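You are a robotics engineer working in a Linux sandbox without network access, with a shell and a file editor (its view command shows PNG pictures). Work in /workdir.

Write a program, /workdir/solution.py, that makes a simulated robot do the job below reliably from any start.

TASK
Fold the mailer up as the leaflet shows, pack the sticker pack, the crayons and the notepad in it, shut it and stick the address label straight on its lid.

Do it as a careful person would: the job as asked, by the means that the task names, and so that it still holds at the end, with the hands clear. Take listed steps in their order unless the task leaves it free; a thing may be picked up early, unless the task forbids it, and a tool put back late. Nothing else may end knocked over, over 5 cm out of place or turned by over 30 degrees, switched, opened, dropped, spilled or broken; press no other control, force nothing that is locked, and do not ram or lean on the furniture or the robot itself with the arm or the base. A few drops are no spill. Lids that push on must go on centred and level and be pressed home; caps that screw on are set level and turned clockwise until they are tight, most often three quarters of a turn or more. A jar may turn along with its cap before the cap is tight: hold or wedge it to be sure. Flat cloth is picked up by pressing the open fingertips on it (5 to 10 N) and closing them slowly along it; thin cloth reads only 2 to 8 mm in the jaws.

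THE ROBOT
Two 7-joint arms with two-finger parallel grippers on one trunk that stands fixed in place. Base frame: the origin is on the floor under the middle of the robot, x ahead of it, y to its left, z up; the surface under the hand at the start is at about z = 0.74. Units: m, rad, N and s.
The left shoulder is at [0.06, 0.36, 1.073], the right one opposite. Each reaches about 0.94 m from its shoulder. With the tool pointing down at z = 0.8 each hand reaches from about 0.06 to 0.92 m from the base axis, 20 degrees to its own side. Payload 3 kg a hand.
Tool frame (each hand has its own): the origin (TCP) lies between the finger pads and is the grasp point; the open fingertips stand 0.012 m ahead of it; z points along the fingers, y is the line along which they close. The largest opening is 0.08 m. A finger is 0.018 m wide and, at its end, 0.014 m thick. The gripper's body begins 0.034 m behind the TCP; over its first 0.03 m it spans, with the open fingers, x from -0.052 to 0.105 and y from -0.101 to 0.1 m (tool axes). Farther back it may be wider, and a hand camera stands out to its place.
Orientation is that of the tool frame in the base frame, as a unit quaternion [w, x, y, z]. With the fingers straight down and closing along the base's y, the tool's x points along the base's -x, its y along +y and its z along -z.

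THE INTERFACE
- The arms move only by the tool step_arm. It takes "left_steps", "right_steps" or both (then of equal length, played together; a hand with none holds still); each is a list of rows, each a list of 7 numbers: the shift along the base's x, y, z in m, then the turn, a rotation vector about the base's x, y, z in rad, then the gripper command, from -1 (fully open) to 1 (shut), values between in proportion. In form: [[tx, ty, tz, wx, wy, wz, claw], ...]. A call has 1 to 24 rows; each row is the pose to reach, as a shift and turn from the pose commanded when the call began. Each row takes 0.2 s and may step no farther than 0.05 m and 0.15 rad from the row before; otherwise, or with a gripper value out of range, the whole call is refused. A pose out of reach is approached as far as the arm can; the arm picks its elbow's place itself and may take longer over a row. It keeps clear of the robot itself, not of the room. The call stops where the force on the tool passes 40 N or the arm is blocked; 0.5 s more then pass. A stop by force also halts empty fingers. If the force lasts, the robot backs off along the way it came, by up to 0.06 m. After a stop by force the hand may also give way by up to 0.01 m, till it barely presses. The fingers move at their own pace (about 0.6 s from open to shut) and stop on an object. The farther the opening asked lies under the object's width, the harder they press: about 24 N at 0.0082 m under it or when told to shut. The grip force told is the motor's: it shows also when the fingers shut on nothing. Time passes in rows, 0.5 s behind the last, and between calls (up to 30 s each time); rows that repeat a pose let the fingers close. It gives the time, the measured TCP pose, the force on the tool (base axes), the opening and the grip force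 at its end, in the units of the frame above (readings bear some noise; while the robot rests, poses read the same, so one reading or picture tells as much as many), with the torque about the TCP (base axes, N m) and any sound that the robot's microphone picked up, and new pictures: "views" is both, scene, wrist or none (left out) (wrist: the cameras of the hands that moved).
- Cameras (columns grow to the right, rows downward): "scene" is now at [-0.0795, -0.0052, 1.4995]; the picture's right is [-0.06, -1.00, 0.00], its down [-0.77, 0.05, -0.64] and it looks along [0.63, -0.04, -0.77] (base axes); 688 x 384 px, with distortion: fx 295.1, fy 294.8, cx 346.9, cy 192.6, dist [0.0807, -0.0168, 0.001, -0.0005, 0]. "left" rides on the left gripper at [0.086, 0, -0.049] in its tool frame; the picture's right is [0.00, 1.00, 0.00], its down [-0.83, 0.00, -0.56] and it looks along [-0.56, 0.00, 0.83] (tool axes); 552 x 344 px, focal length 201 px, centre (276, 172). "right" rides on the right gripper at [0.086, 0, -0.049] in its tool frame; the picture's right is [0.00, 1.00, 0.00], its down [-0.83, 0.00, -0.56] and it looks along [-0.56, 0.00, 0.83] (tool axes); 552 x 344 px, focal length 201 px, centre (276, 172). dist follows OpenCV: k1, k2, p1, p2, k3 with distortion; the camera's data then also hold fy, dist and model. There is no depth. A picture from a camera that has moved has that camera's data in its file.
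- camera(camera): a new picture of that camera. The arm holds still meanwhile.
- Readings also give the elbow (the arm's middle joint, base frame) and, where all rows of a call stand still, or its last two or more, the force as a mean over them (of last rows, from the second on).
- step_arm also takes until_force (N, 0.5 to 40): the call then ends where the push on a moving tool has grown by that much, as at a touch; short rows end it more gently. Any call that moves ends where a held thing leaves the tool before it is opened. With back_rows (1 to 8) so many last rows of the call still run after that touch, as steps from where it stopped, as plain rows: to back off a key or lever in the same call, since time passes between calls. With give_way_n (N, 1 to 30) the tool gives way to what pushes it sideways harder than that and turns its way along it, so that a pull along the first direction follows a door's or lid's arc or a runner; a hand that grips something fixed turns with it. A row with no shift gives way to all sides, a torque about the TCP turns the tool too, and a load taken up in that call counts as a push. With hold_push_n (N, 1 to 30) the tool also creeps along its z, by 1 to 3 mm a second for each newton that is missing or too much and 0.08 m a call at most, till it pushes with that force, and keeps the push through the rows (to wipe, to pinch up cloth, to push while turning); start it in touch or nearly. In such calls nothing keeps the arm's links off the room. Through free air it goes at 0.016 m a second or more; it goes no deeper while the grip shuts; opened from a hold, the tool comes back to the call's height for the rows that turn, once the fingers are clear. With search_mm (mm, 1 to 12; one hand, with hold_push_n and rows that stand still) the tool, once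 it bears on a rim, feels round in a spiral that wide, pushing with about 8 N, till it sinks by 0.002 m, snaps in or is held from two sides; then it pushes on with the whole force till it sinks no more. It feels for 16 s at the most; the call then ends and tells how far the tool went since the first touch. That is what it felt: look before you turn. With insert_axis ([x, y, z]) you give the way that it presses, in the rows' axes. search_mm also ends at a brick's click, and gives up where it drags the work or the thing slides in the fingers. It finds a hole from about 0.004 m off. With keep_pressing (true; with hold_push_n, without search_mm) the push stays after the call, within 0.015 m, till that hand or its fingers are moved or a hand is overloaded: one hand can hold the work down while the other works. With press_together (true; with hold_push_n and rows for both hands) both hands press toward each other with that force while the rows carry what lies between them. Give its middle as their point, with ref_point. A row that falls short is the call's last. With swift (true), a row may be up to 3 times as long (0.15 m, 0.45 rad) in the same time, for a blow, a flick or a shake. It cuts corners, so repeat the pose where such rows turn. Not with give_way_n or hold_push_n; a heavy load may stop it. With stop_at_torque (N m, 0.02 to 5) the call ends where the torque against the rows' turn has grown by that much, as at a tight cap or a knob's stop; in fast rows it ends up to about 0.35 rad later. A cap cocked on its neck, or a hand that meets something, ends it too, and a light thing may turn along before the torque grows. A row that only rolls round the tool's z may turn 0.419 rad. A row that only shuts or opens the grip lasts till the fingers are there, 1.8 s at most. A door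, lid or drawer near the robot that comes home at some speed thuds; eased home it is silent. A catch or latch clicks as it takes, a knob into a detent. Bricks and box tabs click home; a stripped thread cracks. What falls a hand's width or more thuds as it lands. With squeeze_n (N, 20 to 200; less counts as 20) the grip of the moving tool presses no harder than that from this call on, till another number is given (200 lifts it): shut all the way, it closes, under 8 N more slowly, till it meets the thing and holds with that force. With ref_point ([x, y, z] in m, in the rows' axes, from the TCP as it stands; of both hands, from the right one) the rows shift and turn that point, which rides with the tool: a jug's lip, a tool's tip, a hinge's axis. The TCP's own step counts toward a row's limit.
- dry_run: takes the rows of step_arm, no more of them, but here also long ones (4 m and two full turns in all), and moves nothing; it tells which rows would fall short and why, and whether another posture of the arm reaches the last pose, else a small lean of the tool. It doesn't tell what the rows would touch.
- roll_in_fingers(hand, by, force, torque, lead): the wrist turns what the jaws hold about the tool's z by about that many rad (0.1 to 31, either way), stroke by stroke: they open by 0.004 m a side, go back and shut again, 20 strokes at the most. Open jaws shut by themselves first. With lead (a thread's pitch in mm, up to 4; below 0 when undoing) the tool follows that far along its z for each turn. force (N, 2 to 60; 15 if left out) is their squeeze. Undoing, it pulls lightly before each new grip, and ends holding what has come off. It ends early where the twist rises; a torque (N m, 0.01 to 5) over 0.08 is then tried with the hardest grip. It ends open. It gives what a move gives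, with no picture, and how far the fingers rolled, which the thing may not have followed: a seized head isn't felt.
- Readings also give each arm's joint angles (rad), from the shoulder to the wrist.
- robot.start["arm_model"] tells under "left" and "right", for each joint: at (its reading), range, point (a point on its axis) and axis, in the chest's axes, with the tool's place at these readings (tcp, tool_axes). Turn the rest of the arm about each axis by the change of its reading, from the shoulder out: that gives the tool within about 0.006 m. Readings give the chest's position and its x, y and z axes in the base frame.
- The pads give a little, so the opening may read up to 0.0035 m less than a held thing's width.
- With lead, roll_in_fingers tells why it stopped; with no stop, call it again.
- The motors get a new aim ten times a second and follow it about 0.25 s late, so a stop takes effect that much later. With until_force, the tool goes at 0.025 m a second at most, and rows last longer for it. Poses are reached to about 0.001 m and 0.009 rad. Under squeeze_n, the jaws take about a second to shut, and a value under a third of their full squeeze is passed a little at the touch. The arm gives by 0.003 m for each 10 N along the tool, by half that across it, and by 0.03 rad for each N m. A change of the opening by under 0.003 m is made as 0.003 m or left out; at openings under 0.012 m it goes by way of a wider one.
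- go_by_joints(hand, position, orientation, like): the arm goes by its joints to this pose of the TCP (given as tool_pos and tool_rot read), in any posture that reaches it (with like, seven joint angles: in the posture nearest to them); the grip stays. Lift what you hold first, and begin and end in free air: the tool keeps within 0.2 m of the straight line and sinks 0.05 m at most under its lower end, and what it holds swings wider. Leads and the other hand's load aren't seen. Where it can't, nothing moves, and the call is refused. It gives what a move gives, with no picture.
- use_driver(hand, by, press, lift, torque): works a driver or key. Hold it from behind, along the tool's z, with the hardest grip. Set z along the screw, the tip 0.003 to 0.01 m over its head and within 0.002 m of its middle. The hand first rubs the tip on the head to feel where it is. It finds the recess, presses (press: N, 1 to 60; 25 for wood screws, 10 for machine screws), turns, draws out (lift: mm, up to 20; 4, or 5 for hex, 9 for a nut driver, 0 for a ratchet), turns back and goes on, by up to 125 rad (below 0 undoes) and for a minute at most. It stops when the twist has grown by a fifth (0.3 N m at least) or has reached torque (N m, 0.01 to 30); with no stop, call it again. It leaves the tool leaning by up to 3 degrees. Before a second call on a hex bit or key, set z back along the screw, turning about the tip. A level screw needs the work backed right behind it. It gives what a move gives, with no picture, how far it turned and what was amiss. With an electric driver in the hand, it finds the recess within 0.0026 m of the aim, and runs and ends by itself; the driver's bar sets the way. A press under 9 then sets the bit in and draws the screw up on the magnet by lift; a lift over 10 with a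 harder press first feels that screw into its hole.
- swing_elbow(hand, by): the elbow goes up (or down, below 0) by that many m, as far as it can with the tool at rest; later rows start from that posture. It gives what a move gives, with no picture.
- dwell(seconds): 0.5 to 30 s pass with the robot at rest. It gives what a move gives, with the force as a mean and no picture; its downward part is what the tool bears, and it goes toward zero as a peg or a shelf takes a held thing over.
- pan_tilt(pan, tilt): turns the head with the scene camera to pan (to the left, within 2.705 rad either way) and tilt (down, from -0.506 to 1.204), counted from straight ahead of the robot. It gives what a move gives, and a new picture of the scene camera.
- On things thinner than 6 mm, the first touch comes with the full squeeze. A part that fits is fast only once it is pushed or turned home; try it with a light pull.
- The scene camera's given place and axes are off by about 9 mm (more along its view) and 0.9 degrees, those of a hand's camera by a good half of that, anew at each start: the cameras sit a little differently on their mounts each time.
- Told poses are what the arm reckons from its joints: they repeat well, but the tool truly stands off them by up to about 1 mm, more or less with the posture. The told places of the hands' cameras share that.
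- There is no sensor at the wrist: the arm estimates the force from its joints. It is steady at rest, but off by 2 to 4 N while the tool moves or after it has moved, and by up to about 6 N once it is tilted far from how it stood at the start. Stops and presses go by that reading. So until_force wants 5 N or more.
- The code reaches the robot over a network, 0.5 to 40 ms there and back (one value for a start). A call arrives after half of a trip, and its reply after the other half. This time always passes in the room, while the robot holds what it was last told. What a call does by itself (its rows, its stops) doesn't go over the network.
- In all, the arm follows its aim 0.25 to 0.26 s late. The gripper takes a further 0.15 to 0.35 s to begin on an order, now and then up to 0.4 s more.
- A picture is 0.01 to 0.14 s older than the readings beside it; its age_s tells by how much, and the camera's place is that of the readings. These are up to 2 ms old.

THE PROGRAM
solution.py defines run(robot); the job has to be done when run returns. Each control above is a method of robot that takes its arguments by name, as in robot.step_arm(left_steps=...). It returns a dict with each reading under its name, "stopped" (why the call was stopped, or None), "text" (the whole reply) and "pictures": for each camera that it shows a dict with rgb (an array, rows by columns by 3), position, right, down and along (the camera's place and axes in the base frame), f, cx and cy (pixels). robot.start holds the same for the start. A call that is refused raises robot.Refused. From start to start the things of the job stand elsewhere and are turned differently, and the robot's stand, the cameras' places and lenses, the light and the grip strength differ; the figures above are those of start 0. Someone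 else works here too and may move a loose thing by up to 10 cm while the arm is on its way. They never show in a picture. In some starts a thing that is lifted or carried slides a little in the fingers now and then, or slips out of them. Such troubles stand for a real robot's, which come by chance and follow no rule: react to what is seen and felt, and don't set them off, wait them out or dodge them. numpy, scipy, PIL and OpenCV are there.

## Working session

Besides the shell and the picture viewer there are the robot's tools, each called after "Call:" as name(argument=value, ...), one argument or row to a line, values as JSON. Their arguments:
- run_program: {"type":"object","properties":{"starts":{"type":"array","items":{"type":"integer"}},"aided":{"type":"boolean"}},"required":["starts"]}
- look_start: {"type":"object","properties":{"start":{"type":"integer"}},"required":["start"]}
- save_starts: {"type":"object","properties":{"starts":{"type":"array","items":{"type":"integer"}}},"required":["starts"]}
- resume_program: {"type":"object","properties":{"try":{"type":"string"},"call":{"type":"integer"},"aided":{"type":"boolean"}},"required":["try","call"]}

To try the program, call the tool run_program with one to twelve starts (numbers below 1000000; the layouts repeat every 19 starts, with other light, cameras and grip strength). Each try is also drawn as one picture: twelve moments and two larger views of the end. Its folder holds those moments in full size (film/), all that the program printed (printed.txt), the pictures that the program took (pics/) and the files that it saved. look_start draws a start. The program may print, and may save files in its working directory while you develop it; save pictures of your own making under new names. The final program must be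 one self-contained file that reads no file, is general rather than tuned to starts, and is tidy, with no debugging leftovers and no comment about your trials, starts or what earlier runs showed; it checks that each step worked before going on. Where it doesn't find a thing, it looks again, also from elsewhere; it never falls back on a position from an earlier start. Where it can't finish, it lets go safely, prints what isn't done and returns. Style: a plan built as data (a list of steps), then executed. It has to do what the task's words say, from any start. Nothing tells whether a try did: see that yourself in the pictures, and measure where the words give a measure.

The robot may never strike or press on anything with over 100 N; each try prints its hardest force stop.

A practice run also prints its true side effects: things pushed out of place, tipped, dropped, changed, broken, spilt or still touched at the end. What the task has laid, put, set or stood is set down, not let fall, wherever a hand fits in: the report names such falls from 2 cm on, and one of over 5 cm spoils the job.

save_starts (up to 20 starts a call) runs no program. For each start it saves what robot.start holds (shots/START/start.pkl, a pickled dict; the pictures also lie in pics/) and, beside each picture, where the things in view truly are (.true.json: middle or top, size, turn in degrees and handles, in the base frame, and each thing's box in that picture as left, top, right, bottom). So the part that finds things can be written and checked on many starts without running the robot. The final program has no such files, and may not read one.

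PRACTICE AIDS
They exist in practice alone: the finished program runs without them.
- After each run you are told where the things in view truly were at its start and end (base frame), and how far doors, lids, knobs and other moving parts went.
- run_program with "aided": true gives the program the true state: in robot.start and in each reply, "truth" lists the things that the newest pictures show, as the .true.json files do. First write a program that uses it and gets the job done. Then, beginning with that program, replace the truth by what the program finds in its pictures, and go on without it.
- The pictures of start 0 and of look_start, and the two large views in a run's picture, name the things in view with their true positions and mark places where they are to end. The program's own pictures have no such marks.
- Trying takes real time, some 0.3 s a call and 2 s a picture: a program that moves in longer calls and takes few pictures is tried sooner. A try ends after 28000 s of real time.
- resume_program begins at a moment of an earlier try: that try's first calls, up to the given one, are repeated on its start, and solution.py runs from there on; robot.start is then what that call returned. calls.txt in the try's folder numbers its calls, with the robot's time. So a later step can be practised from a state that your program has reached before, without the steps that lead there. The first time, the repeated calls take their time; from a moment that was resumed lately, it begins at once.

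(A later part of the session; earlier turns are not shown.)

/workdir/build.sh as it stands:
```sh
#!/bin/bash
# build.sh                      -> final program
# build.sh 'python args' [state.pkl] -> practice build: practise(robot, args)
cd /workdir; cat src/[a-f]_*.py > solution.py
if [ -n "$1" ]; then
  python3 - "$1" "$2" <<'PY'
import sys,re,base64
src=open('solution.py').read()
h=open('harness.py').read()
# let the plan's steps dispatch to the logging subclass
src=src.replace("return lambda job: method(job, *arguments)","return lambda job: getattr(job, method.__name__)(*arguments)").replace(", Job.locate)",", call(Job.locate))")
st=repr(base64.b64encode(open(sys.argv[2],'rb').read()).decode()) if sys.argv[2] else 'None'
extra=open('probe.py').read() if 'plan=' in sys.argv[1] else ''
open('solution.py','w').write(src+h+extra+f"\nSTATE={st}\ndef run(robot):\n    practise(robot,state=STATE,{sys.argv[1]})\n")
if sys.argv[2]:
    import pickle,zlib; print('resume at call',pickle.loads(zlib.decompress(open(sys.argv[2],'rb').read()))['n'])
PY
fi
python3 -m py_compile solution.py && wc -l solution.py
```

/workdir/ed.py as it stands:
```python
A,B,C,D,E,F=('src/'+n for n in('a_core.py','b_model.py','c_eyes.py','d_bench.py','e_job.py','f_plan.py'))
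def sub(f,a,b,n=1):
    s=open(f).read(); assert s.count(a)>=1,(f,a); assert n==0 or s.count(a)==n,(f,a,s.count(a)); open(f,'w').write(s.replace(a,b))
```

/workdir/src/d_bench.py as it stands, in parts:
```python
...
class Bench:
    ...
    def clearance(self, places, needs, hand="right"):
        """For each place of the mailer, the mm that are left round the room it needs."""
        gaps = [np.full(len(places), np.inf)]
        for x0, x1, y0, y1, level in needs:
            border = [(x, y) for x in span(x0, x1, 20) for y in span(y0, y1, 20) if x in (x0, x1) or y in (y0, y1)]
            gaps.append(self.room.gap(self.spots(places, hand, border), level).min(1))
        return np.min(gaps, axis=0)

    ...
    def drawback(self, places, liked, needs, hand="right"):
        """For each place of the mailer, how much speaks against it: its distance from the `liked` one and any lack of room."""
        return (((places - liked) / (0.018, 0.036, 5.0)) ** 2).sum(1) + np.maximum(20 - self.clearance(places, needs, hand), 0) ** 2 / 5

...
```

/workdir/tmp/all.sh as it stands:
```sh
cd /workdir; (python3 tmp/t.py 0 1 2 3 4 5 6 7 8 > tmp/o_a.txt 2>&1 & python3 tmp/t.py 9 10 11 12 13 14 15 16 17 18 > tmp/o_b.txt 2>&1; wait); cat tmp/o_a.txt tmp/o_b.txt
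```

```bash
cd /workdir && python3 - <<'EOF'
exec(open('ed.py').read())
sub(D,"np.maximum(20 - self.clearance(places, needs, hand), 0) ** 2 / 5","np.maximum(24 - self.clearance(places, needs, hand), 0) ** 2 / 7")
EOF
bash tmp/all.sh | cut -c1-230 | grep -v '^$'; ./build.sh "soft=False,tries=3"; cat harness.py
```

```text
== 0 edge 0.29 sim 692s real 16s 0.38,-0.07,0 | 0.46,-0.03,5 [16] | 0.44,-0.03,10 [25] | 0.46,-0.01,5 [20] | 0.47,0.00,0 | 0.47,-0.10,-5 | 0.47,-0.01,0
== 1 edge 0.44 sim 673s real 15s 0.53,-0.02,0 | 0.52,-0.01,0 [86] | 0.52,-0.01,0 [79] | 0.52,-0.01,0 [92] | 0.52,-0.01,0 | 0.52,-0.01,0
== 2 edge 0.29 sim 678s real 14s 0.38,-0.03,0 | 0.42,0.03,-10 [-8] | 0.47,-0.04,0 [4] | 0.45,-0.03,10 [6] | 0.45,0.00,-5 | 0.47,0.00,0
   1>slide: room 0 (r cam/feeder)
   3: room -0 (r slab/feeder)
   5>fold_back_ear: room -1 (l cam/tray)
== 3 edge 0.34 sim 723s real 14s 0.43,-0.02,77 | 0.43,-0.02,38 | 0.43,-0.02,0 | 0.44,0.01,-5 [69] | 0.46,0.00,0 [52] | 0.46,0.00,0 [49] | 0.46,0.00,0 | 0.46,0.00,0
== 4 edge 0.29 sim 694s real 14s 0.38,-0.07,-25 | 0.38,-0.07,0 | 0.47,0.00,0 [27] | 0.46,-0.01,5 [47] | 0.47,0.00,0 [45] | 0.47,0.00,0 | 0.47,-0.06,0
== 5 edge 0.24 sim 717s real 14s 0.33,-0.11,0 | 0.39,-0.07,20 [14] | 0.54,-0.16,-15 [-6] | 0.45,-0.14,10 [-6] | 0.48,-0.05,-10 | 0.47,-0.14,0 | 0.47,-0.06,0
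   4>fold_front_ear: arms -6 (cap/bar)
   5>locate>J: mailer -9 (l finger/m tuck flap)
   5>fold_back_ear: room 3 (l cam/tray)
== 6 edge 0.34 sim 683s real 13s 0.43,-0.01,0 | 0.46,0.00,0 [98] | 0.46,0.00,0 [98] | 0.46,0.00,0 [108] | 0.46,0.00,0 | 0.47,-0.03,0
== 7 edge 0.34 sim 729s real 15s 0.43,-0.14,0 | 0.42,-0.05,15 [11] | 0.51,-0.15,-15 [6] | 0.45,-0.11,10 [6] | 0.47,-0.01,0 | 0.46,-0.08,-5 | 0.47,-0.01,0
   3: room 4 (l slab/tray)
   4>fold_back_ear: room 2 (r cam/feeder)
   5>fold_back_ear: room 0 (l cam/tray)
== 8 edge 0.34 sim 691s real 14s 0.43,-0.08,0 | 0.46,-0.07,5 [12] | 0.48,-0.12,0 [24] | 0.46,-0.08,10 [23] | 0.47,-0.01,0 | 0.47,-0.04,0
== 9 edge 0.29 sim 685s real 16s 0.38,-0.05,0 | 0.46,0.01,5 [22] | 0.47,-0.06,0 [28] | 0.46,-0.03,5 [54] | 0.47,-0.01,0 | 0.47,-0.01,0
== 10 edge 0.34 sim 676s real 15s 0.43,-0.09,0 | 0.47,-0.09,5 [20] | 0.47,-0.14,5 [32] | 0.47,-0.09,10 [20] | 0.47,-0.01,0 | 0.47,-0.07,0
== 11 edge 0.34 sim 674s real 14s 0.43,-0.05,0 | 0.47,0.00,0 [59] | 0.46,0.00,0 [69] | 0.47,0.00,0 [60] | 0.47,0.00,0 | 0.47,-0.04,-5
== 12 edge 0.34 sim 690s real 14s 0.43,-0.09,0 | 0.45,-0.08,15 [16] | 0.48,-0.12,0 [28] | 0.45,-0.15,10 [32] | 0.47,-0.01,0 | 0.47,-0.04,0
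   4>fold_front_ear: arms -5 (cap/bar)
   5>fold_back_ear: room 2 (l cam/tray)
== 13 edge 0.39 sim 685s real 13s 0.48,-0.07,0 | 0.47,-0.03,0 [20] | 0.47,-0.09,5 [37] | 0.47,-0.03,0 [23] | 0.47,-0.01,0 | 0.47,-0.06,-5
== 14 edge 0.29 sim 703s real 14s 0.38,-0.13,0 | 0.42,0.00,25 [4] | 0.51,-0.06,5 [4] | 0.42,-0.06,10 [9] | 0.47,-0.01,0 | 0.47,-0.02,0 | 0.45,-0.02,0
   1>locate>J: room -4 (l l7/leaflet)
   1: room 0 (l j7/leaflet)
   3: room -7 (l j7/leaflet)
   5>locate>J: mailer -10 (l finger/m tuck flap)
   5>fold_back_ear: room -1 (l cam/tray)
   15: room 3 (l j7/leaflet)
== 15 edge 0.24 sim 723s real 15s 0.33,-0.09,0 | 0.43,-0.06,20 [16] | 0.49,-0.15,0 [9] | 0.46,-0.13,10 [22] | 0.47,-0.01,0 | 0.47,-0.07,0 | 0.44,-0.03,10
   5>fold_back_ear: room 2 (l cam/tray)
   6>raise_side: room 4 (l slab/tray)
   15: room -13 (l j7/leaflet)
== 16 edge 0.29 sim 691s real 14s 0.38,-0.15,0 | 0.55,-0.05,-10 [11] | 0.50,-0.11,-5 [20] | 0.49,-0.04,-25 [11] | 0.47,0.00,0 | 0.47,-0.08,5
   7>locate>J: mailer -4 (r slab/m right lid wing)
   15: room -8 (l j7/leaflet)
== 17 edge 0.29 sim 688s real 14s 0.38,-0.07,0 | 0.46,-0.02,5 [22] | 0.44,-0.03,10 [25] | 0.46,-0.01,5 [28] | 0.47,0.00,0 | 0.47,-0.04,0
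== 18 edge 0.39 sim 677s real 12s 0.48,-0.05,0 | 0.47,-0.04,0 [23] | 0.47,-0.10,5 [41] | 0.47,-0.06,5 [48] | 0.47,-0.01,0 | 0.47,-0.04,0
1719 solution.py


# ================================================================ PRACTICE HARNESS
import pickle, zlib, base64, time, traceback
_f=lambda v:','.join(f'{x:.0f}' for x in v)
_ab=lambda n:''.join(w[0] for w in n.split()).upper()+('n' if 'inner' in n else '')
class Counting:
    def __init__(s,robot,job,n): s._r=robot; s.n=n; s._job=job; s.start=robot.start; s.Refused=robot.Refused
    def __getattr__(s,k):
        f=getattr(s._r,k)
        def g(**a):
            try: r=f(**a)
            except s._r.Refused as e: s._job.log('REFUSED',k,str(e)[:300]); raise
            s.n+=1; s._job.logcall(k,a,r); return r
        return g
class Logged(Job):
    soft=True; watch={}; stepno=0; busy=False
    KEEP=('gains','unsure','mounts','bends','edge','items','label','mailer','holder','lean','loads')
    def __init__(s,robot,state=None):
        s.logf=open('log.txt','w'); s.fullf=open('full.txt','w'); s.T={}; s.fresh={}; s.t=0
        st=pickle.loads(zlib.decompress(base64.b64decode(state))) if state else None
        c=Counting(robot,s,st['n'] if st else 0)
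        if st: c.start={**st['start'],**{k:v for k,v in robot.start.items()}}
        Job.__init__(s,c)
        if st:
            un=lambda v:Frame(*v[1:]) if isinstance(v,tuple) and len(v) and isinstance(v[0],str) and v[0]=='F' else Pose(*v[1:]) if isinstance(v,tuple) and len(v) and isinstance(v[0],str) and v[0]=='P' else {k:un(x) for k,x in v.items()} if isinstance(v,dict) else tuple(map(un,v)) if isinstance(v,tuple) else v
            for k,v in st['job'].items(): setattr(s,k,un(v))
            s.arms.aim=un(st['aim']); s.room=Room.__new__(Room); s.room.gaps=[g.astype(float) for g in st['gaps']]
    def dump(s,name):
        pk=lambda v:('F',v.origin.tolist(),v.yaw,v.side) if isinstance(v,Frame) else ('P',*v) if isinstance(v,Pose) else {k:pk(x) for k,x in v.items()} if isinstance(v,dict) else tuple(map(pk,v)) if isinstance(v,tuple) else v
        if s.room: open(name,'wb').write(zlib.compress(pickle.dumps(dict(n=s.robot.n,job={k:pk(getattr(s,k)) for k in s.KEEP if hasattr(s,k)},aim=pk(s.arms.aim),gaps=[np.clip(g,-120,120).astype(np.int8) for g in s.room.gaps],start={k:v for k,v in s.robot.start.items() if k not in('pictures','truth')}))))
    def log(s,*a): print(*a,file=s.logf,flush=True); print(*a,file=s.fullf,flush=True)
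    def state(s,r):
        m=s.mailer; o=[]
        for h in HANDS:
            ax=Rotation.from_quat(np.roll(r[h+'_tool_rot'],-1)).as_matrix()
            o.append(f"{h[0]} {_f(m.local(np.array(r[h+'_tool_pos'])+ax[:,2]*.012))} F {_f(np.array(r[h+'_wrist_force'])@m.axes)} o{1000*r[h+'_opening']:.1f}"+(f" g{r[h+'_grip_force']:.0f}" if r[h+'_grip_force']>2 else ''))
        return ' | '.join(o)
    def logcall(s,k,a,r):
        T=r.get('truth') or []
        if isinstance(T,dict): T=T.get('things',T)
        if k=='camera':
            for t in T: s.T[t['name']]=s.fresh[t['name']]=t
        if k in('camera','dry_run') or 'left_tool_pos' not in r: return
        s.t=r['time']; t=r.get('text','')
        extra=[l for l in t.split('\n') if l.strip() and not l.startswith(('time','left_','right_','chest','head pan','stopped','stops so far')) and 'joints allow' not in l and 'icture' not in l]
        if k in('swing_elbow','go_by_joints','pan_tilt'): extra=[]
        fr=sys._getframe(2); names=[]
        while fr and len(names)<2:
            if 'Job' in fr.f_code.co_qualname or 'Bench' in fr.f_code.co_qualname: names.append(f'{fr.f_code.co_name}:{fr.f_lineno}')
            fr=fr.f_back
        line=f"{s.robot.n} t={s.t:.0f} {'' if k=='step_arm' else k+' '}{names[0] if names else ''} {s.state(r)} {(r.get('stopped') or '')[:90]} {' '.join(extra)[:160]}"
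        big=max(np.linalg.norm(r[h+'_wrist_force']) for h in HANDS)>30
        if extra or r.get('stopped') or big: s.log(line)
        else: print(line,file=s.fullf,flush=True)
        print('      q',*[np.round(r[h+'_joint angles'],1) for h in HANDS],file=s.fullf)
        if k=='step_arm' and not s.busy and (cams:=next((s.watch[w] for w in (s.stepno,*[n.split(':')[0] for n in names]) if w in s.watch),None)):
            s.busy=True; s.fresh={}
            for c in cams: s.robot.camera(camera=c)
            print('      #',s.robot.n,s.truth(),file=s.fullf,flush=True); s.busy=False
    def truth(s):
        o=[]; F=s.mailer
        if 'mailer' in s.fresh:
            m=s.fresh['mailer']; F=Frame([*m['centre'][:2],.74],m['yaw']); o.append(f"M[{_f(s.mailer.local(m['centre']))} y{wrap(m['yaw']-s.mailer.yaw):.1f} t{m['tilt']}]")
        for n in ('order tray','label feeder'):
            if n in s.fresh:
                c=np.array(s.fresh[n]['centre'][:2]); c0=s.__dict__.setdefault('was',{}).setdefault(n,c)
                if np.linalg.norm(c-c0)>.003: o.append(f'PUSHED {n} {_f(1000*(c-c0))}'); s.was[n]=c
        if 'mailer back wall' not in s.fresh:
            for n in ('mailer lid','mailer left back ear','mailer right back ear'):
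                if n in s.fresh and 'pivot' in s.fresh[n]:
                    p=F.local(s.fresh[n]['pivot']); o.append(f"bw~{np.degrees(np.arctan2(p[2]-1.5,p[1]-59)):.0f}"); break
        for n,t in sorted(s.fresh.items()):
            if 'now' in t and abs(t['now'])>2 and not (s.stepno>8 and abs(t['now']-90)<4 and 'lid' not in n and 'tuck' not in n): o.append(f"{_ab(n[7:])}={t['now']:.0f}")
            elif n in (*ITEMS,'address label') and 'centre' in t and (np.abs(F.local(t['centre'])[:2])<(130,100)).all(): o.append(f"{n[:4]}[{_f(F.local(t['centre']))} y{wrap(t.get('yaw',0)-F.yaw,180):.0f} t{t.get('tilt')}]")
        return ' '.join(o)
    def look(s,*c): s.fresh={}; return Job.look(s,*c)
    def _match(s,*a):
        r=Job._match(s,*a); s.shares.append(round(float(r[2]),2)); return r
    def locate(s,*g):
        s.shares=[]
        try: Job.locate(s,*g)
        except Trouble as e:
            s.log('  LOCATE FAILED',e,s.shares,s.truth())
            if not(s.soft and 'mailer' in s.fresh and 'clearly' in str(e)): raise
            m=s.fresh['mailer']; s.mailer=Frame([*m['centre'][:2],.74],m['yaw']); s.bends.update({n[7:]:t['now'] for n,t in s.fresh.items() if 'now' in t})
        s.log(f"  #{s.robot.n} t={s.t:.0f} at {s.mailer.origin[0]:.3f},{s.mailer.origin[1]:.3f},{wrap(s.mailer.yaw+90):.0f} {s.shares}",' '.join(f'{_ab(n)}:{s.bends[n]:.0f}' for n in dict.fromkeys([*g,'back wall','lid','base']) if s.bends.get(n)),'||',s.truth())
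    def require(s,names):
        try: Job.require(s,names)
        except Trouble as e:
            tr=[s.fresh.get('mailer '+n,{}).get('now') for n in names]
            if not(s.soft and 'only' in str(e) and all(v is not None and v>=least for v,least in zip(tr,names.values()))): raise
            s.log('  FALSE ALARM',e); s.bends.update(zip(names,tr))
    def require_packed(s,name):
        try: Job.require_packed(s,name)
        except Trouble as e:
            t=s.fresh.get(name)
            if not(s.soft and 'in the box' in str(e) and t and (np.abs(s.mailer.local(t['centre'])[:2])<(75,45)).all()): raise
            s.log('  FALSE ALARM',e); s.arms.go("left", s.item_grip(s.mailer, (-260, -50, 120), WIDEST)); s.locate()
    def seek_item(s,name,views=()):
        Job.seek_item(s,name,views); t=s.T.get(name)
        if t and s.stepno: s.log(f"  {name} err {_f(s.items[name].local(t['centre']))} y{wrap(t['yaw']-90-s.items[name].yaw,180):.0f}")
    def sight_label(s,plane,*a):
        r=Job.sight_label(s,plane,*a); t=s.T.get('address label')
        s.log('  sight',None if r is None else np.round(r,1),f"true {np.round(plane.local(t['centre']),1)} y{wrap(t['yaw']-s.mailer.yaw,180):.1f} t{t.get('tilt')}" if t else ''); return r
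    def seek_label(s,views=()):
        Job.seek_label(s,views); t=s.T.get('address label')
        if t: s.log(f"  label err {np.round(s.label.local(t['centre']),1)} y{wrap(t['yaw']-s.label.yaw,180):.1f}")
import sys
def practise(robot,first=0,last=99,state=None,watch={},soft=True,tries=2,plan=None):
    global TRIES
    TRIES=tries; job=Logged(robot,state); job.watch=watch; job.soft=soft
    def marked(k,step):
        def action(j):
            j.stepno=k; j.log(f'== {k} {step.what} (call {j.robot.n}, t={j.t:.0f}{", AGAIN" if j.attempt else ""})')
            if not j.attempt: j.dump(f'state{k:02d}.pkl')
            guard(step.action,j)
        def guard(f,j):
            try: f(j)
            except Trouble as e: j.log('  TROUBLE',e); raise
        def check(j):
            if step.check:
                j.dump(f'state{k:02d}c.pkl'); guard(step.check,j)
        return step._replace(action=action,check=check)
    try: undone=execute(job,[marked(k,p) for k,p in enumerate(plan or PLAN)][first:last+1])
    except Exception: job.log(traceback.format_exc()); raise
    job.log('END',f'call {job.robot.n} t={job.t:.0f}',[u.what for u in undone][:1]); job.dump('stateEND.pkl')
    return job
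```

Call:
run_program(
  starts=[76,78,79,80,81,83,84,88,90,91,92,93],
  aided=true,
)

```text
start 76: the program ran to its end; ended at 838 s after 606 calls; force stops 0; side effects: none; picture: runs/078_start76/film.png
truly, at the start (base frame, m): mailer middle [0.471, -0.108, 0.741], turned -103.0 degrees; sticker pack middle [0.639, 0.254, 0.752], turned -17.0 degrees; mailer inside top [0.475, -0.109, 0.743], turned -103.0 degrees; crayons middle [0.662, 0.33, 0.753], turned -15.0 degrees; notepad middle [0.616, 0.176, 0.752], turned -18.0 degrees; address label middle [0.531, -0.438, 0.815], turned -89.0 degrees; order tray middle [0.64, 0.255, 0.745], turned -17.0 degrees; mailer left inner wall middle [0.515, 0.078, 0.741], turned to 0.0 degrees (shut 90.0, open 0.0); mailer right lid wing middle [0.617, -0.255, 0.741], turned to 0.0 degrees (shut 90.0, open 0.0); mailer left wall top middle [0.508, 0.047, 0.741], turned to 0.0 degrees (shut 90.0, open 0.0); label feeder middle [0.572, -0.438, 0.777], turned -89.0 degrees; mailer right back ear middle [0.527, -0.246, 0.741], turned to 0.0 degrees (shut 90.0, open 0.0); mailer left outer wall middle [0.501, 0.016, 0.741], turned to -0.0 degrees (shut 90.0, open 0.0); mailer lid middle [0.641, -0.149, 0.741], turned to -0.0 degrees (shut 90.0, open 0.0); mailer left front ear middle [0.415, 0.029, 0.741], turned to -0.0 degrees (shut 90.0, open 0.0); mailer back wall middle [0.557, -0.129, 0.741], turned to -0.0 degrees (shut 90.0, open 0.0)
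truly, at the end (base frame, m): address label middle [0.495, -0.028, 0.799], turned -88.0 degrees; label feeder middle [0.574, -0.438, 0.777], turned -89.0 degrees; mailer left wall top middle [0.488, 0.086, 0.8], turned to 87.3 degrees (shut 90.0, open 0.0); mailer right wall top middle [0.497, -0.104, 0.8], turned to 87.8 degrees (shut 90.0, open 0.0); order tray middle [0.64, 0.255, 0.745], turned -17.0 degrees; mailer left outer wall middle [0.488, 0.089, 0.771], turned to 89.5 degrees (shut 90.0, open 0.0); mailer right outer wall middle [0.497, -0.107, 0.771], turned to 89.5 degrees (shut 90.0, open 0.0); mailer left inner wall middle [0.488, 0.082, 0.771], turned to 92.0 degrees (shut 90.0, open 0.0); mailer right inner wall middle [0.497, -0.1, 0.771], turned to 91.5 degrees (shut 90.0, open 0.0); mailer lid middle [0.493, -0.009, 0.797], turned to 91.5 degrees (shut 90.0, open 0.0); mailer front wall middle [0.433, -0.012, 0.77], turned to 89.3 degrees (shut 90.0, open 0.0)
truly, parts that move: mailer left inner wall turns from 90 (shut) to 0 (open) degrees: 0 at the start, 0 to 111.5 on the way, 92 at the end; mailer right lid wing turns from 90 (shut) to 0 (open) degrees: 0 at the start, -9.7 to 168.4 on the way, 89 at the end; mailer left wall top turns from 90 (shut) to 0 (open) degrees: 0 at the start, -0.4 to 93 on the way, 87.3 at the end; mailer right back ear turns from 90 (shut) to 0 (open) degrees: 0 at the start, -1.1 to 156.9 on the way, 89.5 at the end; mailer left outer wall turns from 90 (shut) to 0 (open) degrees: -0 at the start, -0.3 to 90.4 on the way, 89.5 at the end; mailer lid turns from 90 (shut) to 0 (open) degrees: -0 at the start, -7.5 to 91.5 on the way, 91.5 at the end; mailer left front ear turns from 90 (shut) to 0 (open) degrees: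 -0 at the start, -0.1 to 149.7 on the way, 89.5 at the end; mailer back wall turns from 90 (shut) to 0 (open) degrees: -0 at the start, -1.7 to 141.4 on the way, 90.8 at the end
shut the lid: a move was stopped: stopped in row 1 (left hand): the held thing left the tool; the commanded pose is now the measured one

start 78: the program ran to its end; ended at 769 s after 561 calls; force stops 0; side effects: none; picture: runs/078_start78/film.png
truly, at the start (base frame, m): mailer middle [0.464, 0.003, 0.741], turned -77.0 degrees; sticker pack middle [0.5, 0.374, 0.752], turned 149.0 degrees; mailer inside top [0.467, 0.004, 0.743], turned -77.0 degrees; crayons middle [0.459, 0.306, 0.753], turned 151.0 degrees; notepad middle [0.541, 0.443, 0.752], turned 147.0 degrees; address label middle [0.512, -0.333, 0.815], turned -104.0 degrees; mailer right lid wing middle [0.659, -0.063, 0.741], turned to 0.0 degrees (shut 90.0, open 0.0); mailer right back ear middle [0.575, -0.095, 0.741], turned to 0.0 degrees (shut 90.0, open 0.0); order tray middle [0.499, 0.373, 0.745], turned 149.0 degrees; mailer leaflet middle [0.853, 0.085, 0.873], turned -85.0 degrees; mailer lid middle [0.634, 0.043, 0.741], turned to -0.0 degrees (shut 90.0, open 0.0); mailer left inner wall middle [0.42, 0.19, 0.741], turned to 0.0 degrees (shut 90.0, open 0.0); mailer right wall top middle [0.5, -0.152, 0.741], turned to 0.0 degrees (shut 90.0, open 0.0); mailer tuck flap middle [0.714, 0.061, 0.741], turned to -0.0 degrees (shut 90.0, open 0.0); mailer right inner wall middle [0.507, -0.183, 0.741], turned to 0.0 degrees (shut 90.0, open 0.0); mailer right outer wall middle [0.492, -0.121, 0.741], turned to -0.0 degrees (shut 90.0, open 0.0)
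truly, at the end (base frame, m): address label middle [0.474, -0.027, 0.799], turned -89.0 degrees; label feeder middle [0.553, -0.343, 0.777], turned -104.0 degrees; order tray middle [0.5, 0.384, 0.745], turned 150.0 degrees; mailer left wall top middle [0.471, 0.089, 0.8], turned to 87.4 degrees (shut 90.0, open 0.0); mailer right wall top middle [0.473, -0.102, 0.8], turned to 89.0 degrees (shut 90.0, open 0.0); mailer left outer wall middle [0.471, 0.092, 0.771], turned to 89.5 degrees (shut 90.0, open 0.0); mailer right outer wall middle [0.473, -0.105, 0.771], turned to 89.5 degrees (shut 90.0, open 0.0); mailer left inner wall middle [0.471, 0.085, 0.771], turned to 91.9 degrees (shut 90.0, open 0.0); mailer right inner wall middle [0.473, -0.098, 0.771], turned to 90.3 degrees (shut 90.0, open 0.0); mailer lid middle [0.473, -0.007, 0.797], turned to 91.5 degrees (shut 90.0, open 0.0); mailer front wall middle [0.413, -0.007, 0.77], turned to 89.4 degrees (shut 90.0, open 0.0)
truly, parts that move: mailer right lid wing turns from 90 (shut) to 0 (open) degrees: 0 at the start, -8.8 to 166.8 on the way, 88.9 at the end; mailer right back ear turns from 90 (shut) to 0 (open) degrees: 0 at the start, -11.8 to 158.5 on the way, 89.5 at the end; mailer lid turns from 90 (shut) to 0 (open) degrees: -0 at the start, -7.5 to 91.5 on the way, 91.5 at the end; mailer left inner wall turns from 90 (shut) to 0 (open) degrees: 0 at the start, 0 to 109.6 on the way, 91.9 at the end; mailer right wall top turns from 90 (shut) to 0 (open) degrees: 0 at the start, -0.5 to 98.5 on the way, 89 at the end; mailer tuck flap turns from 90 (shut) to 0 (open) degrees: -0 at the start, -1.2 to 117.9 on the way, 88 at the end; mailer right inner wall turns from 90 (shut) to 0 (open)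 degrees: 0 at the start, 0 to 109.1 on the way, 90.3 at the end; mailer right outer wall turns from 90 (shut) to 0 (open) degrees: -0 at the start, -0.2 to 90.4 on the way, 89.5 at the end

start 79: the program ran to its end; ended at 829 s after 620 calls; force stops 1, the hardest at 40 N; side effects: none; picture: runs/078_start79/film.png
truly, at the start (base frame, m): mailer middle [0.488, -0.034, 0.741], turned 25.0 degrees; sticker pack middle [0.719, 0.373, 0.752], turned 128.0 degrees; mailer inside top [0.486, -0.03, 0.743], turned 25.0 degrees; crayons middle [0.656, 0.324, 0.753], turned 129.0 degrees; notepad middle [0.783, 0.422, 0.752], turned 126.0 degrees; address label middle [0.603, -0.288, 0.815], turned -103.0 degrees; mailer front wall middle [0.525, -0.113, 0.741], turned to 0.0 degrees (shut 90.0, open 0.0); label feeder middle [0.644, -0.297, 0.777], turned -103.0 degrees; mailer left front ear middle [0.415, -0.164, 0.741], turned to -0.0 degrees (shut 90.0, open 0.0); mailer right front ear middle [0.634, -0.062, 0.741], turned to -0.0 degrees (shut 90.0, open 0.0); mailer left outer wall middle [0.372, -0.088, 0.741], turned to -0.0 degrees (shut 90.0, open 0.0); order tray middle [0.718, 0.372, 0.745], turned 128.0 degrees; mailer right outer wall middle [0.604, 0.02, 0.741], turned to -0.0 degrees (shut 90.0, open 0.0); mailer left wall top middle [0.343, -0.101, 0.741], turned to -0.0 degrees (shut 90.0, open 0.0); mailer right lid wing middle [0.512, 0.171, 0.741], turned to 0.0 degrees (shut 90.0, open 0.0); mailer right wall top middle [0.633, 0.033, 0.741], turned to 0.0 degrees (shut 90.0, open 0.0)
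truly, at the end (base frame, m): address label middle [0.46, -0.024, 0.799], turned -86.0 degrees; mailer left wall top middle [0.454, 0.09, 0.8], turned to 85.9 degrees (shut 90.0, open 0.0); mailer right wall top middle [0.464, -0.1, 0.8], turned to 89.1 degrees (shut 90.0, open 0.0); label feeder middle [0.645, -0.297, 0.777], turned -103.0 degrees; mailer left outer wall middle [0.454, 0.094, 0.771], turned to 89.5 degrees (shut 90.0, open 0.0); mailer right outer wall middle [0.465, -0.103, 0.771], turned to 89.5 degrees (shut 90.0, open 0.0); mailer left inner wall middle [0.454, 0.086, 0.771], turned to 93.4 degrees (shut 90.0, open 0.0); mailer right inner wall middle [0.464, -0.096, 0.771], turned to 90.2 degrees (shut 90.0, open 0.0); mailer lid middle [0.46, -0.005, 0.797], turned to 91.5 degrees (shut 90.0, open 0.0); order tray middle [0.718, 0.372, 0.745], turned 128.0 degrees; mailer front wall middle [0.4, -0.008, 0.77], turned to 89.4 degrees (shut 90.0, open 0.0)
truly, parts that move: mailer front wall turns from 90 (shut) to 0 (open) degrees: 0 at the start, -4.2 to 133.5 on the way, 89.4 at the end; mailer left front ear turns from 90 (shut) to 0 (open) degrees: -0 at the start, -0.1 to 154.1 on the way, 89.5 at the end; mailer right front ear turns from 90 (shut) to 0 (open) degrees: -0 at the start, -0 to 145.9 on the way, 89.5 at the end; mailer left outer wall turns from 90 (shut) to 0 (open) degrees: -0 at the start, -0 to 90.4 on the way, 89.5 at the end; mailer right outer wall turns from 90 (shut) to 0 (open) degrees: -0 at the start, -0.1 to 90.4 on the way, 89.5 at the end; mailer left wall top turns from 90 (shut) to 0 (open) degrees: -0 at the start, -0 to 90.3 on the way, 85.9 at the end; mailer right lid wing turns from 90 (shut) to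 0 (open) degrees: 0 at the start, -1.4 to 169.1 on the way, 89 at the end; mailer right wall top turns from 90 (shut) to 0 (open) degrees: 0 at the start, -0.4 to 99 on the way, 89.1 at the end

start 80: the program ran to its end; ended at 795 s after 595 calls; force stops 0; side effects: none; picture: runs/078_start80/film.png
truly, at the start (base frame, m): mailer middle [0.489, -0.088, 0.741], turned -140.0 degrees; sticker pack middle [0.639, 0.292, 0.752], turned -155.0 degrees; mailer inside top [0.491, -0.091, 0.743], turned -140.0 degrees; crayons middle [0.672, 0.22, 0.753], turned -153.0 degrees; notepad middle [0.604, 0.365, 0.752], turned -157.0 degrees; address label middle [0.511, -0.447, 0.815], turned -80.0 degrees; order tray middle [0.639, 0.291, 0.745], turned -155.0 degrees; mailer lid middle [0.6, -0.222, 0.741], turned to -0.0 degrees (shut 90.0, open 0.0); mailer left lid wing middle [0.684, -0.154, 0.741], turned to 0.0 degrees (shut 90.0, open 0.0); mailer tuck flap middle [0.653, -0.286, 0.741], turned to -0.0 degrees (shut 90.0, open 0.0); mailer leaflet middle [0.861, -0.101, 0.873], turned -82.0 degrees; mailer back wall middle [0.545, -0.156, 0.741], turned to -0.0 degrees (shut 90.0, open 0.0); mailer left back ear middle [0.637, -0.077, 0.741], turned to 0.0 degrees (shut 90.0, open 0.0); mailer left front ear middle [0.526, 0.056, 0.741], turned to -0.0 degrees (shut 90.0, open 0.0); mailer right lid wing middle [0.518, -0.292, 0.741], turned to 0.0 degrees (shut 90.0, open 0.0); mailer left inner wall middle [0.636, 0.035, 0.741], turned to 0.0 degrees (shut 90.0, open 0.0)
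truly, at the end (base frame, m): address label middle [0.471, -0.076, 0.799], turned -93.0 degrees; label feeder middle [0.553, -0.44, 0.777], turned -80.0 degrees; mailer right wall top middle [0.463, -0.152, 0.8], turned to 88.3 degrees (shut 90.0, open 0.0); mailer left wall top middle [0.474, 0.038, 0.8], turned to 86.0 degrees (shut 90.0, open 0.0); mailer right outer wall middle [0.462, -0.156, 0.771], turned to 89.5 degrees (shut 90.0, open 0.0); mailer left outer wall middle [0.474, 0.041, 0.771], turned to 89.5 degrees (shut 90.0, open 0.0); mailer right inner wall middle [0.463, -0.148, 0.771], turned to 91.0 degrees (shut 90.0, open 0.0); mailer left inner wall middle [0.474, 0.034, 0.771], turned to 93.3 degrees (shut 90.0, open 0.0); order tray middle [0.639, 0.291, 0.745], turned -155.0 degrees; mailer lid middle [0.469, -0.057, 0.797], turned to 91.5 degrees (shut 90.0, open 0.0); mailer front wall middle [0.409, -0.054, 0.77], turned to 89.3 degrees (shut 90.0, open 0.0)
truly, parts that move: mailer lid turns from 90 (shut) to 0 (open) degrees: -0 at the start, -7.7 to 91.5 on the way, 91.5 at the end; mailer left lid wing turns from 90 (shut) to 0 (open) degrees: 0 at the start, -2 to 170 on the way, 89.5 at the end; mailer tuck flap turns from 90 (shut) to 0 (open) degrees: -0 at the start, -0.7 to 117.6 on the way, 88 at the end; mailer back wall turns from 90 (shut) to 0 (open) degrees: -0 at the start, -1.3 to 141.6 on the way, 90.8 at the end; mailer left back ear turns from 90 (shut) to 0 (open) degrees: 0 at the start, -11.7 to 159.1 on the way, 89.5 at the end; mailer left front ear turns from 90 (shut) to 0 (open) degrees: -0 at the start, -0.2 to 148.2 on the way, 89.5 at the end; mailer right lid wing turns from 90 (shut) to 0 (open) degrees: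 0 at the start, -9.2 to 168.5 on the way, 88.9 at the end; mailer left inner wall turns from 90 (shut) to 0 (open) degrees: 0 at the start, 0 to 110.5 on the way, 93.3 at the end

start 81: the program ran to its end; ended at 409 s after 275 calls; force stops 0; side effects: mailer front is still touched; picture: runs/078_start81/film.png
truly, at the start (base frame, m): mailer middle [0.436, -0.17, 0.741], turned -72.0 degrees; sticker pack middle [0.489, 0.199, 0.752], turned -135.0 degrees; mailer inside top [0.44, -0.168, 0.743], turned -72.0 degrees; crayons middle [0.544, 0.143, 0.753], turned -134.0 degrees; notepad middle [0.432, 0.257, 0.752], turned -137.0 degrees; address label middle [0.475, -0.448, 0.815], turned -114.0 degrees; mailer right outer wall middle [0.476, -0.291, 0.741], turned to -0.0 degrees (shut 90.0, open 0.0); mailer right back ear middle [0.557, -0.257, 0.741], turned to 0.0 degrees (shut 90.0, open 0.0); mailer right wall top middle [0.487, -0.321, 0.741], turned to 0.0 degrees (shut 90.0, open 0.0); mailer back wall middle [0.52, -0.142, 0.741], turned to -0.0 degrees (shut 90.0, open 0.0); mailer right inner wall middle [0.497, -0.351, 0.741], turned to 0.0 degrees (shut 90.0, open 0.0); mailer right front ear middle [0.392, -0.312, 0.741], turned to -0.0 degrees (shut 90.0, open 0.0); mailer front wall middle [0.353, -0.197, 0.741], turned to 0.0 degrees (shut 90.0, open 0.0); order tray middle [0.489, 0.199, 0.745], turned -135.0 degrees; mailer right lid wing middle [0.637, -0.217, 0.741], turned to 0.0 degrees (shut 90.0, open 0.0); mailer lid middle [0.602, -0.114, 0.741], turned to -0.0 degrees (shut 90.0, open 0.0)
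truly, at the end (base frame, m): mailer middle [0.553, -0.153, 0.742], turned -105.0 degrees; sticker pack middle [0.494, 0.205, 0.752], turned -132.0 degrees; mailer inside top [0.556, -0.154, 0.743], turned -105.0 degrees; crayons middle [0.552, 0.152, 0.753], turned -131.0 degrees; notepad middle [0.434, 0.259, 0.752], turned -134.0 degrees; address label middle [0.475, -0.448, 0.815], turned -114.0 degrees; mailer right front ear middle [0.494, -0.242, 0.769], turned to 77.5 degrees (shut 90.0, open 0.0); mailer front wall middle [0.496, -0.138, 0.77], turned to 90.0 degrees (shut 90.0, open 0.0); mailer right outer wall middle [0.52, -0.276, 0.742], turned to 0.1 degrees (shut 90.0, open 0.0); mailer right back ear middle [0.567, -0.258, 0.775], turned to 83.7 degrees (shut 90.0, open 0.0); mailer right inner wall middle [0.503, -0.338, 0.742], turned to -0.1 degrees (shut 90.0, open 0.0); mailer back wall middle [0.617, -0.17, 0.77], turned to 74.8 degrees (shut 90.0, open 0.0); mailer right lid wing middle [0.603, -0.279, 0.856], turned to 0.0 degrees (shut 90.0, open 0.0); mailer lid middle [0.631, -0.174, 0.855], turned to 8.4 degrees (shut 90.0, open 0.0); mailer left front ear middle [0.546, -0.05, 0.769], turned to 84.3 degrees (shut 90.0, open 0.0); mailer left back ear middle [0.617, -0.07, 0.775], turned to 85.7 degrees (shut 90.0, open 0.0)
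truly, parts that move: mailer right outer wall turns from 90 (shut) to 0 (open) degrees: -0 at the start, -0.1 to 0.1 on the way, 0.1 at the end; mailer right back ear turns from 90 (shut) to 0 (open) degrees: 0 at the start, -1 to 159.2 on the way, 83.7 at the end; mailer right wall top turns from 90 (shut) to 0 (open) degrees: 0 at the start, 0 to 0.2 on the way, 0.1 at the end; mailer back wall turns from 90 (shut) to 0 (open) degrees: -0 at the start, -1.1 to 141.4 on the way, 74.8 at the end; mailer right inner wall turns from 90 (shut) to 0 (open) degrees: 0 at the start, -0.1 to 0 on the way, -0.1 at the end; mailer right front ear turns from 90 (shut) to 0 (open) degrees: -0 at the start, -0.6 to 148.6 on the way, 77.5 at the end; mailer front wall turns from 90 (shut) to 0 (open) degrees: 0 at the start, -4.2 to 134.4 on the way, 90 at the end; mailer right lid wing turns from 90 (shut) to 0 (open) degrees: 0 at the start, 0 to 0 on the way, 0 at the end
fold in the left ears: the left front ear stands at only 41 degrees
fold in the left ears: the left front ear stands at only 41 degrees
fold in the left ears: the left front ear stands at only 41 degrees

start 83: the program ran to its end; ended at 440 s after 306 calls; force stops 0; side effects: mailer front is still touched; picture: runs/078_start83/film.png
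truly, at the start (base frame, m): mailer middle [0.511, -0.109, 0.741], turned -101.0 degrees; sticker pack middle [0.568, 0.203, 0.752], turned 77.0 degrees; mailer inside top [0.515, -0.109, 0.743], turned -101.0 degrees; crayons middle [0.491, 0.22, 0.753], turned 79.0 degrees; notepad middle [0.648, 0.185, 0.752], turned 76.0 degrees; address label middle [0.579, -0.402, 0.815], turned -101.0 degrees; mailer right back ear middle [0.573, -0.244, 0.741], turned to 0.0 degrees (shut 90.0, open 0.0); mailer right outer wall middle [0.487, -0.234, 0.741], turned to -0.0 degrees (shut 90.0, open 0.0); mailer right lid wing middle [0.663, -0.248, 0.741], turned to 0.0 degrees (shut 90.0, open 0.0); mailer right wall top middle [0.481, -0.266, 0.741], turned to 0.0 degrees (shut 90.0, open 0.0); mailer back wall middle [0.598, -0.125, 0.741], turned to -0.0 degrees (shut 90.0, open 0.0); mailer right inner wall middle [0.475, -0.297, 0.741], turned to 0.0 degrees (shut 90.0, open 0.0); label feeder middle [0.619, -0.41, 0.777], turned -101.0 degrees; order tray middle [0.567, 0.203, 0.745], turned 77.0 degrees; mailer lid middle [0.682, -0.142, 0.741], turned to -0.0 degrees (shut 90.0, open 0.0); mailer right front ear middle [0.403, -0.211, 0.741], turned to -0.0 degrees (shut 90.0, open 0.0)
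truly, at the end (base frame, m): mailer middle [0.533, -0.152, 0.742], turned -110.0 degrees; sticker pack middle [0.568, 0.203, 0.752], turned 77.0 degrees; mailer inside top [0.537, -0.153, 0.743], turned -110.0 degrees; crayons middle [0.491, 0.22, 0.753], turned 79.0 degrees; notepad middle [0.648, 0.185, 0.752], turned 76.0 degrees; mailer right front ear middle [0.468, -0.234, 0.769], turned to 78.9 degrees (shut 90.0, open 0.0); mailer front wall middle [0.478, -0.131, 0.77], turned to 89.9 degrees (shut 90.0, open 0.0); mailer right outer wall middle [0.49, -0.271, 0.742], turned to 0.1 degrees (shut 90.0, open 0.0); mailer right back ear middle [0.539, -0.258, 0.776], turned to 83.5 degrees (shut 90.0, open 0.0); mailer right inner wall middle [0.468, -0.332, 0.742], turned to 0.3 degrees (shut 90.0, open 0.0); mailer back wall middle [0.596, -0.175, 0.77], turned to 73.3 degrees (shut 90.0, open 0.0); mailer lid middle [0.612, -0.18, 0.854], turned to 8.9 degrees (shut 90.0, open 0.0); mailer left front ear middle [0.535, -0.049, 0.769], turned to 84.3 degrees (shut 90.0, open 0.0); mailer left back ear middle [0.606, -0.074, 0.776], turned to 84.2 degrees (shut 90.0, open 0.0); mailer left outer wall middle [0.577, -0.032, 0.742], turned to 0.0 degrees (shut 90.0, open 0.0); mailer tuck flap middle [0.622, -0.184, 0.936], turned to 0.7 degrees (shut 90.0, open 0.0)
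truly, parts that move: mailer right back ear turns from 90 (shut) to 0 (open) degrees: 0 at the start, -10.5 to 158.9 on the way, 83.5 at the end; mailer right outer wall turns from 90 (shut) to 0 (open) degrees: -0 at the start, -0.3 to 2.3 on the way, 0.1 at the end; mailer right lid wing turns from 90 (shut) to 0 (open) degrees: 0 at the start, 0 to 0 on the way, 0 at the end; mailer right wall top turns from 90 (shut) to 0 (open) degrees: 0 at the start, -0.4 to 0.3 on the way, -0.4 at the end; mailer back wall turns from 90 (shut) to 0 (open) degrees: -0 at the start, -0.9 to 141 on the way, 73.3 at the end; mailer right inner wall turns from 90 (shut) to 0 (open) degrees: 0 at the start, -0.1 to 0.5 on the way, 0.3 at the end; mailer lid turns from 90 (shut) to 0 (open) degrees: -0 at the start, -0.4 to 26.2 on the way, 8.9 at the end; mailer right front ear turns from 90 (shut) to 0 (open) degrees: -0 at the start, -1.7 to 150.6 on the way, 78.9 at the end
fold in the left ears: the left front ear stands at only 48 degrees
fold in the left ears: the left front ear stands at only 48 degrees
fold in the left ears: the left front ear stands at only 48 degrees

start 84: the program ran to its end; ended at 795 s after 589 calls; force stops 0; side effects: none; picture: runs/078_start84/film.png
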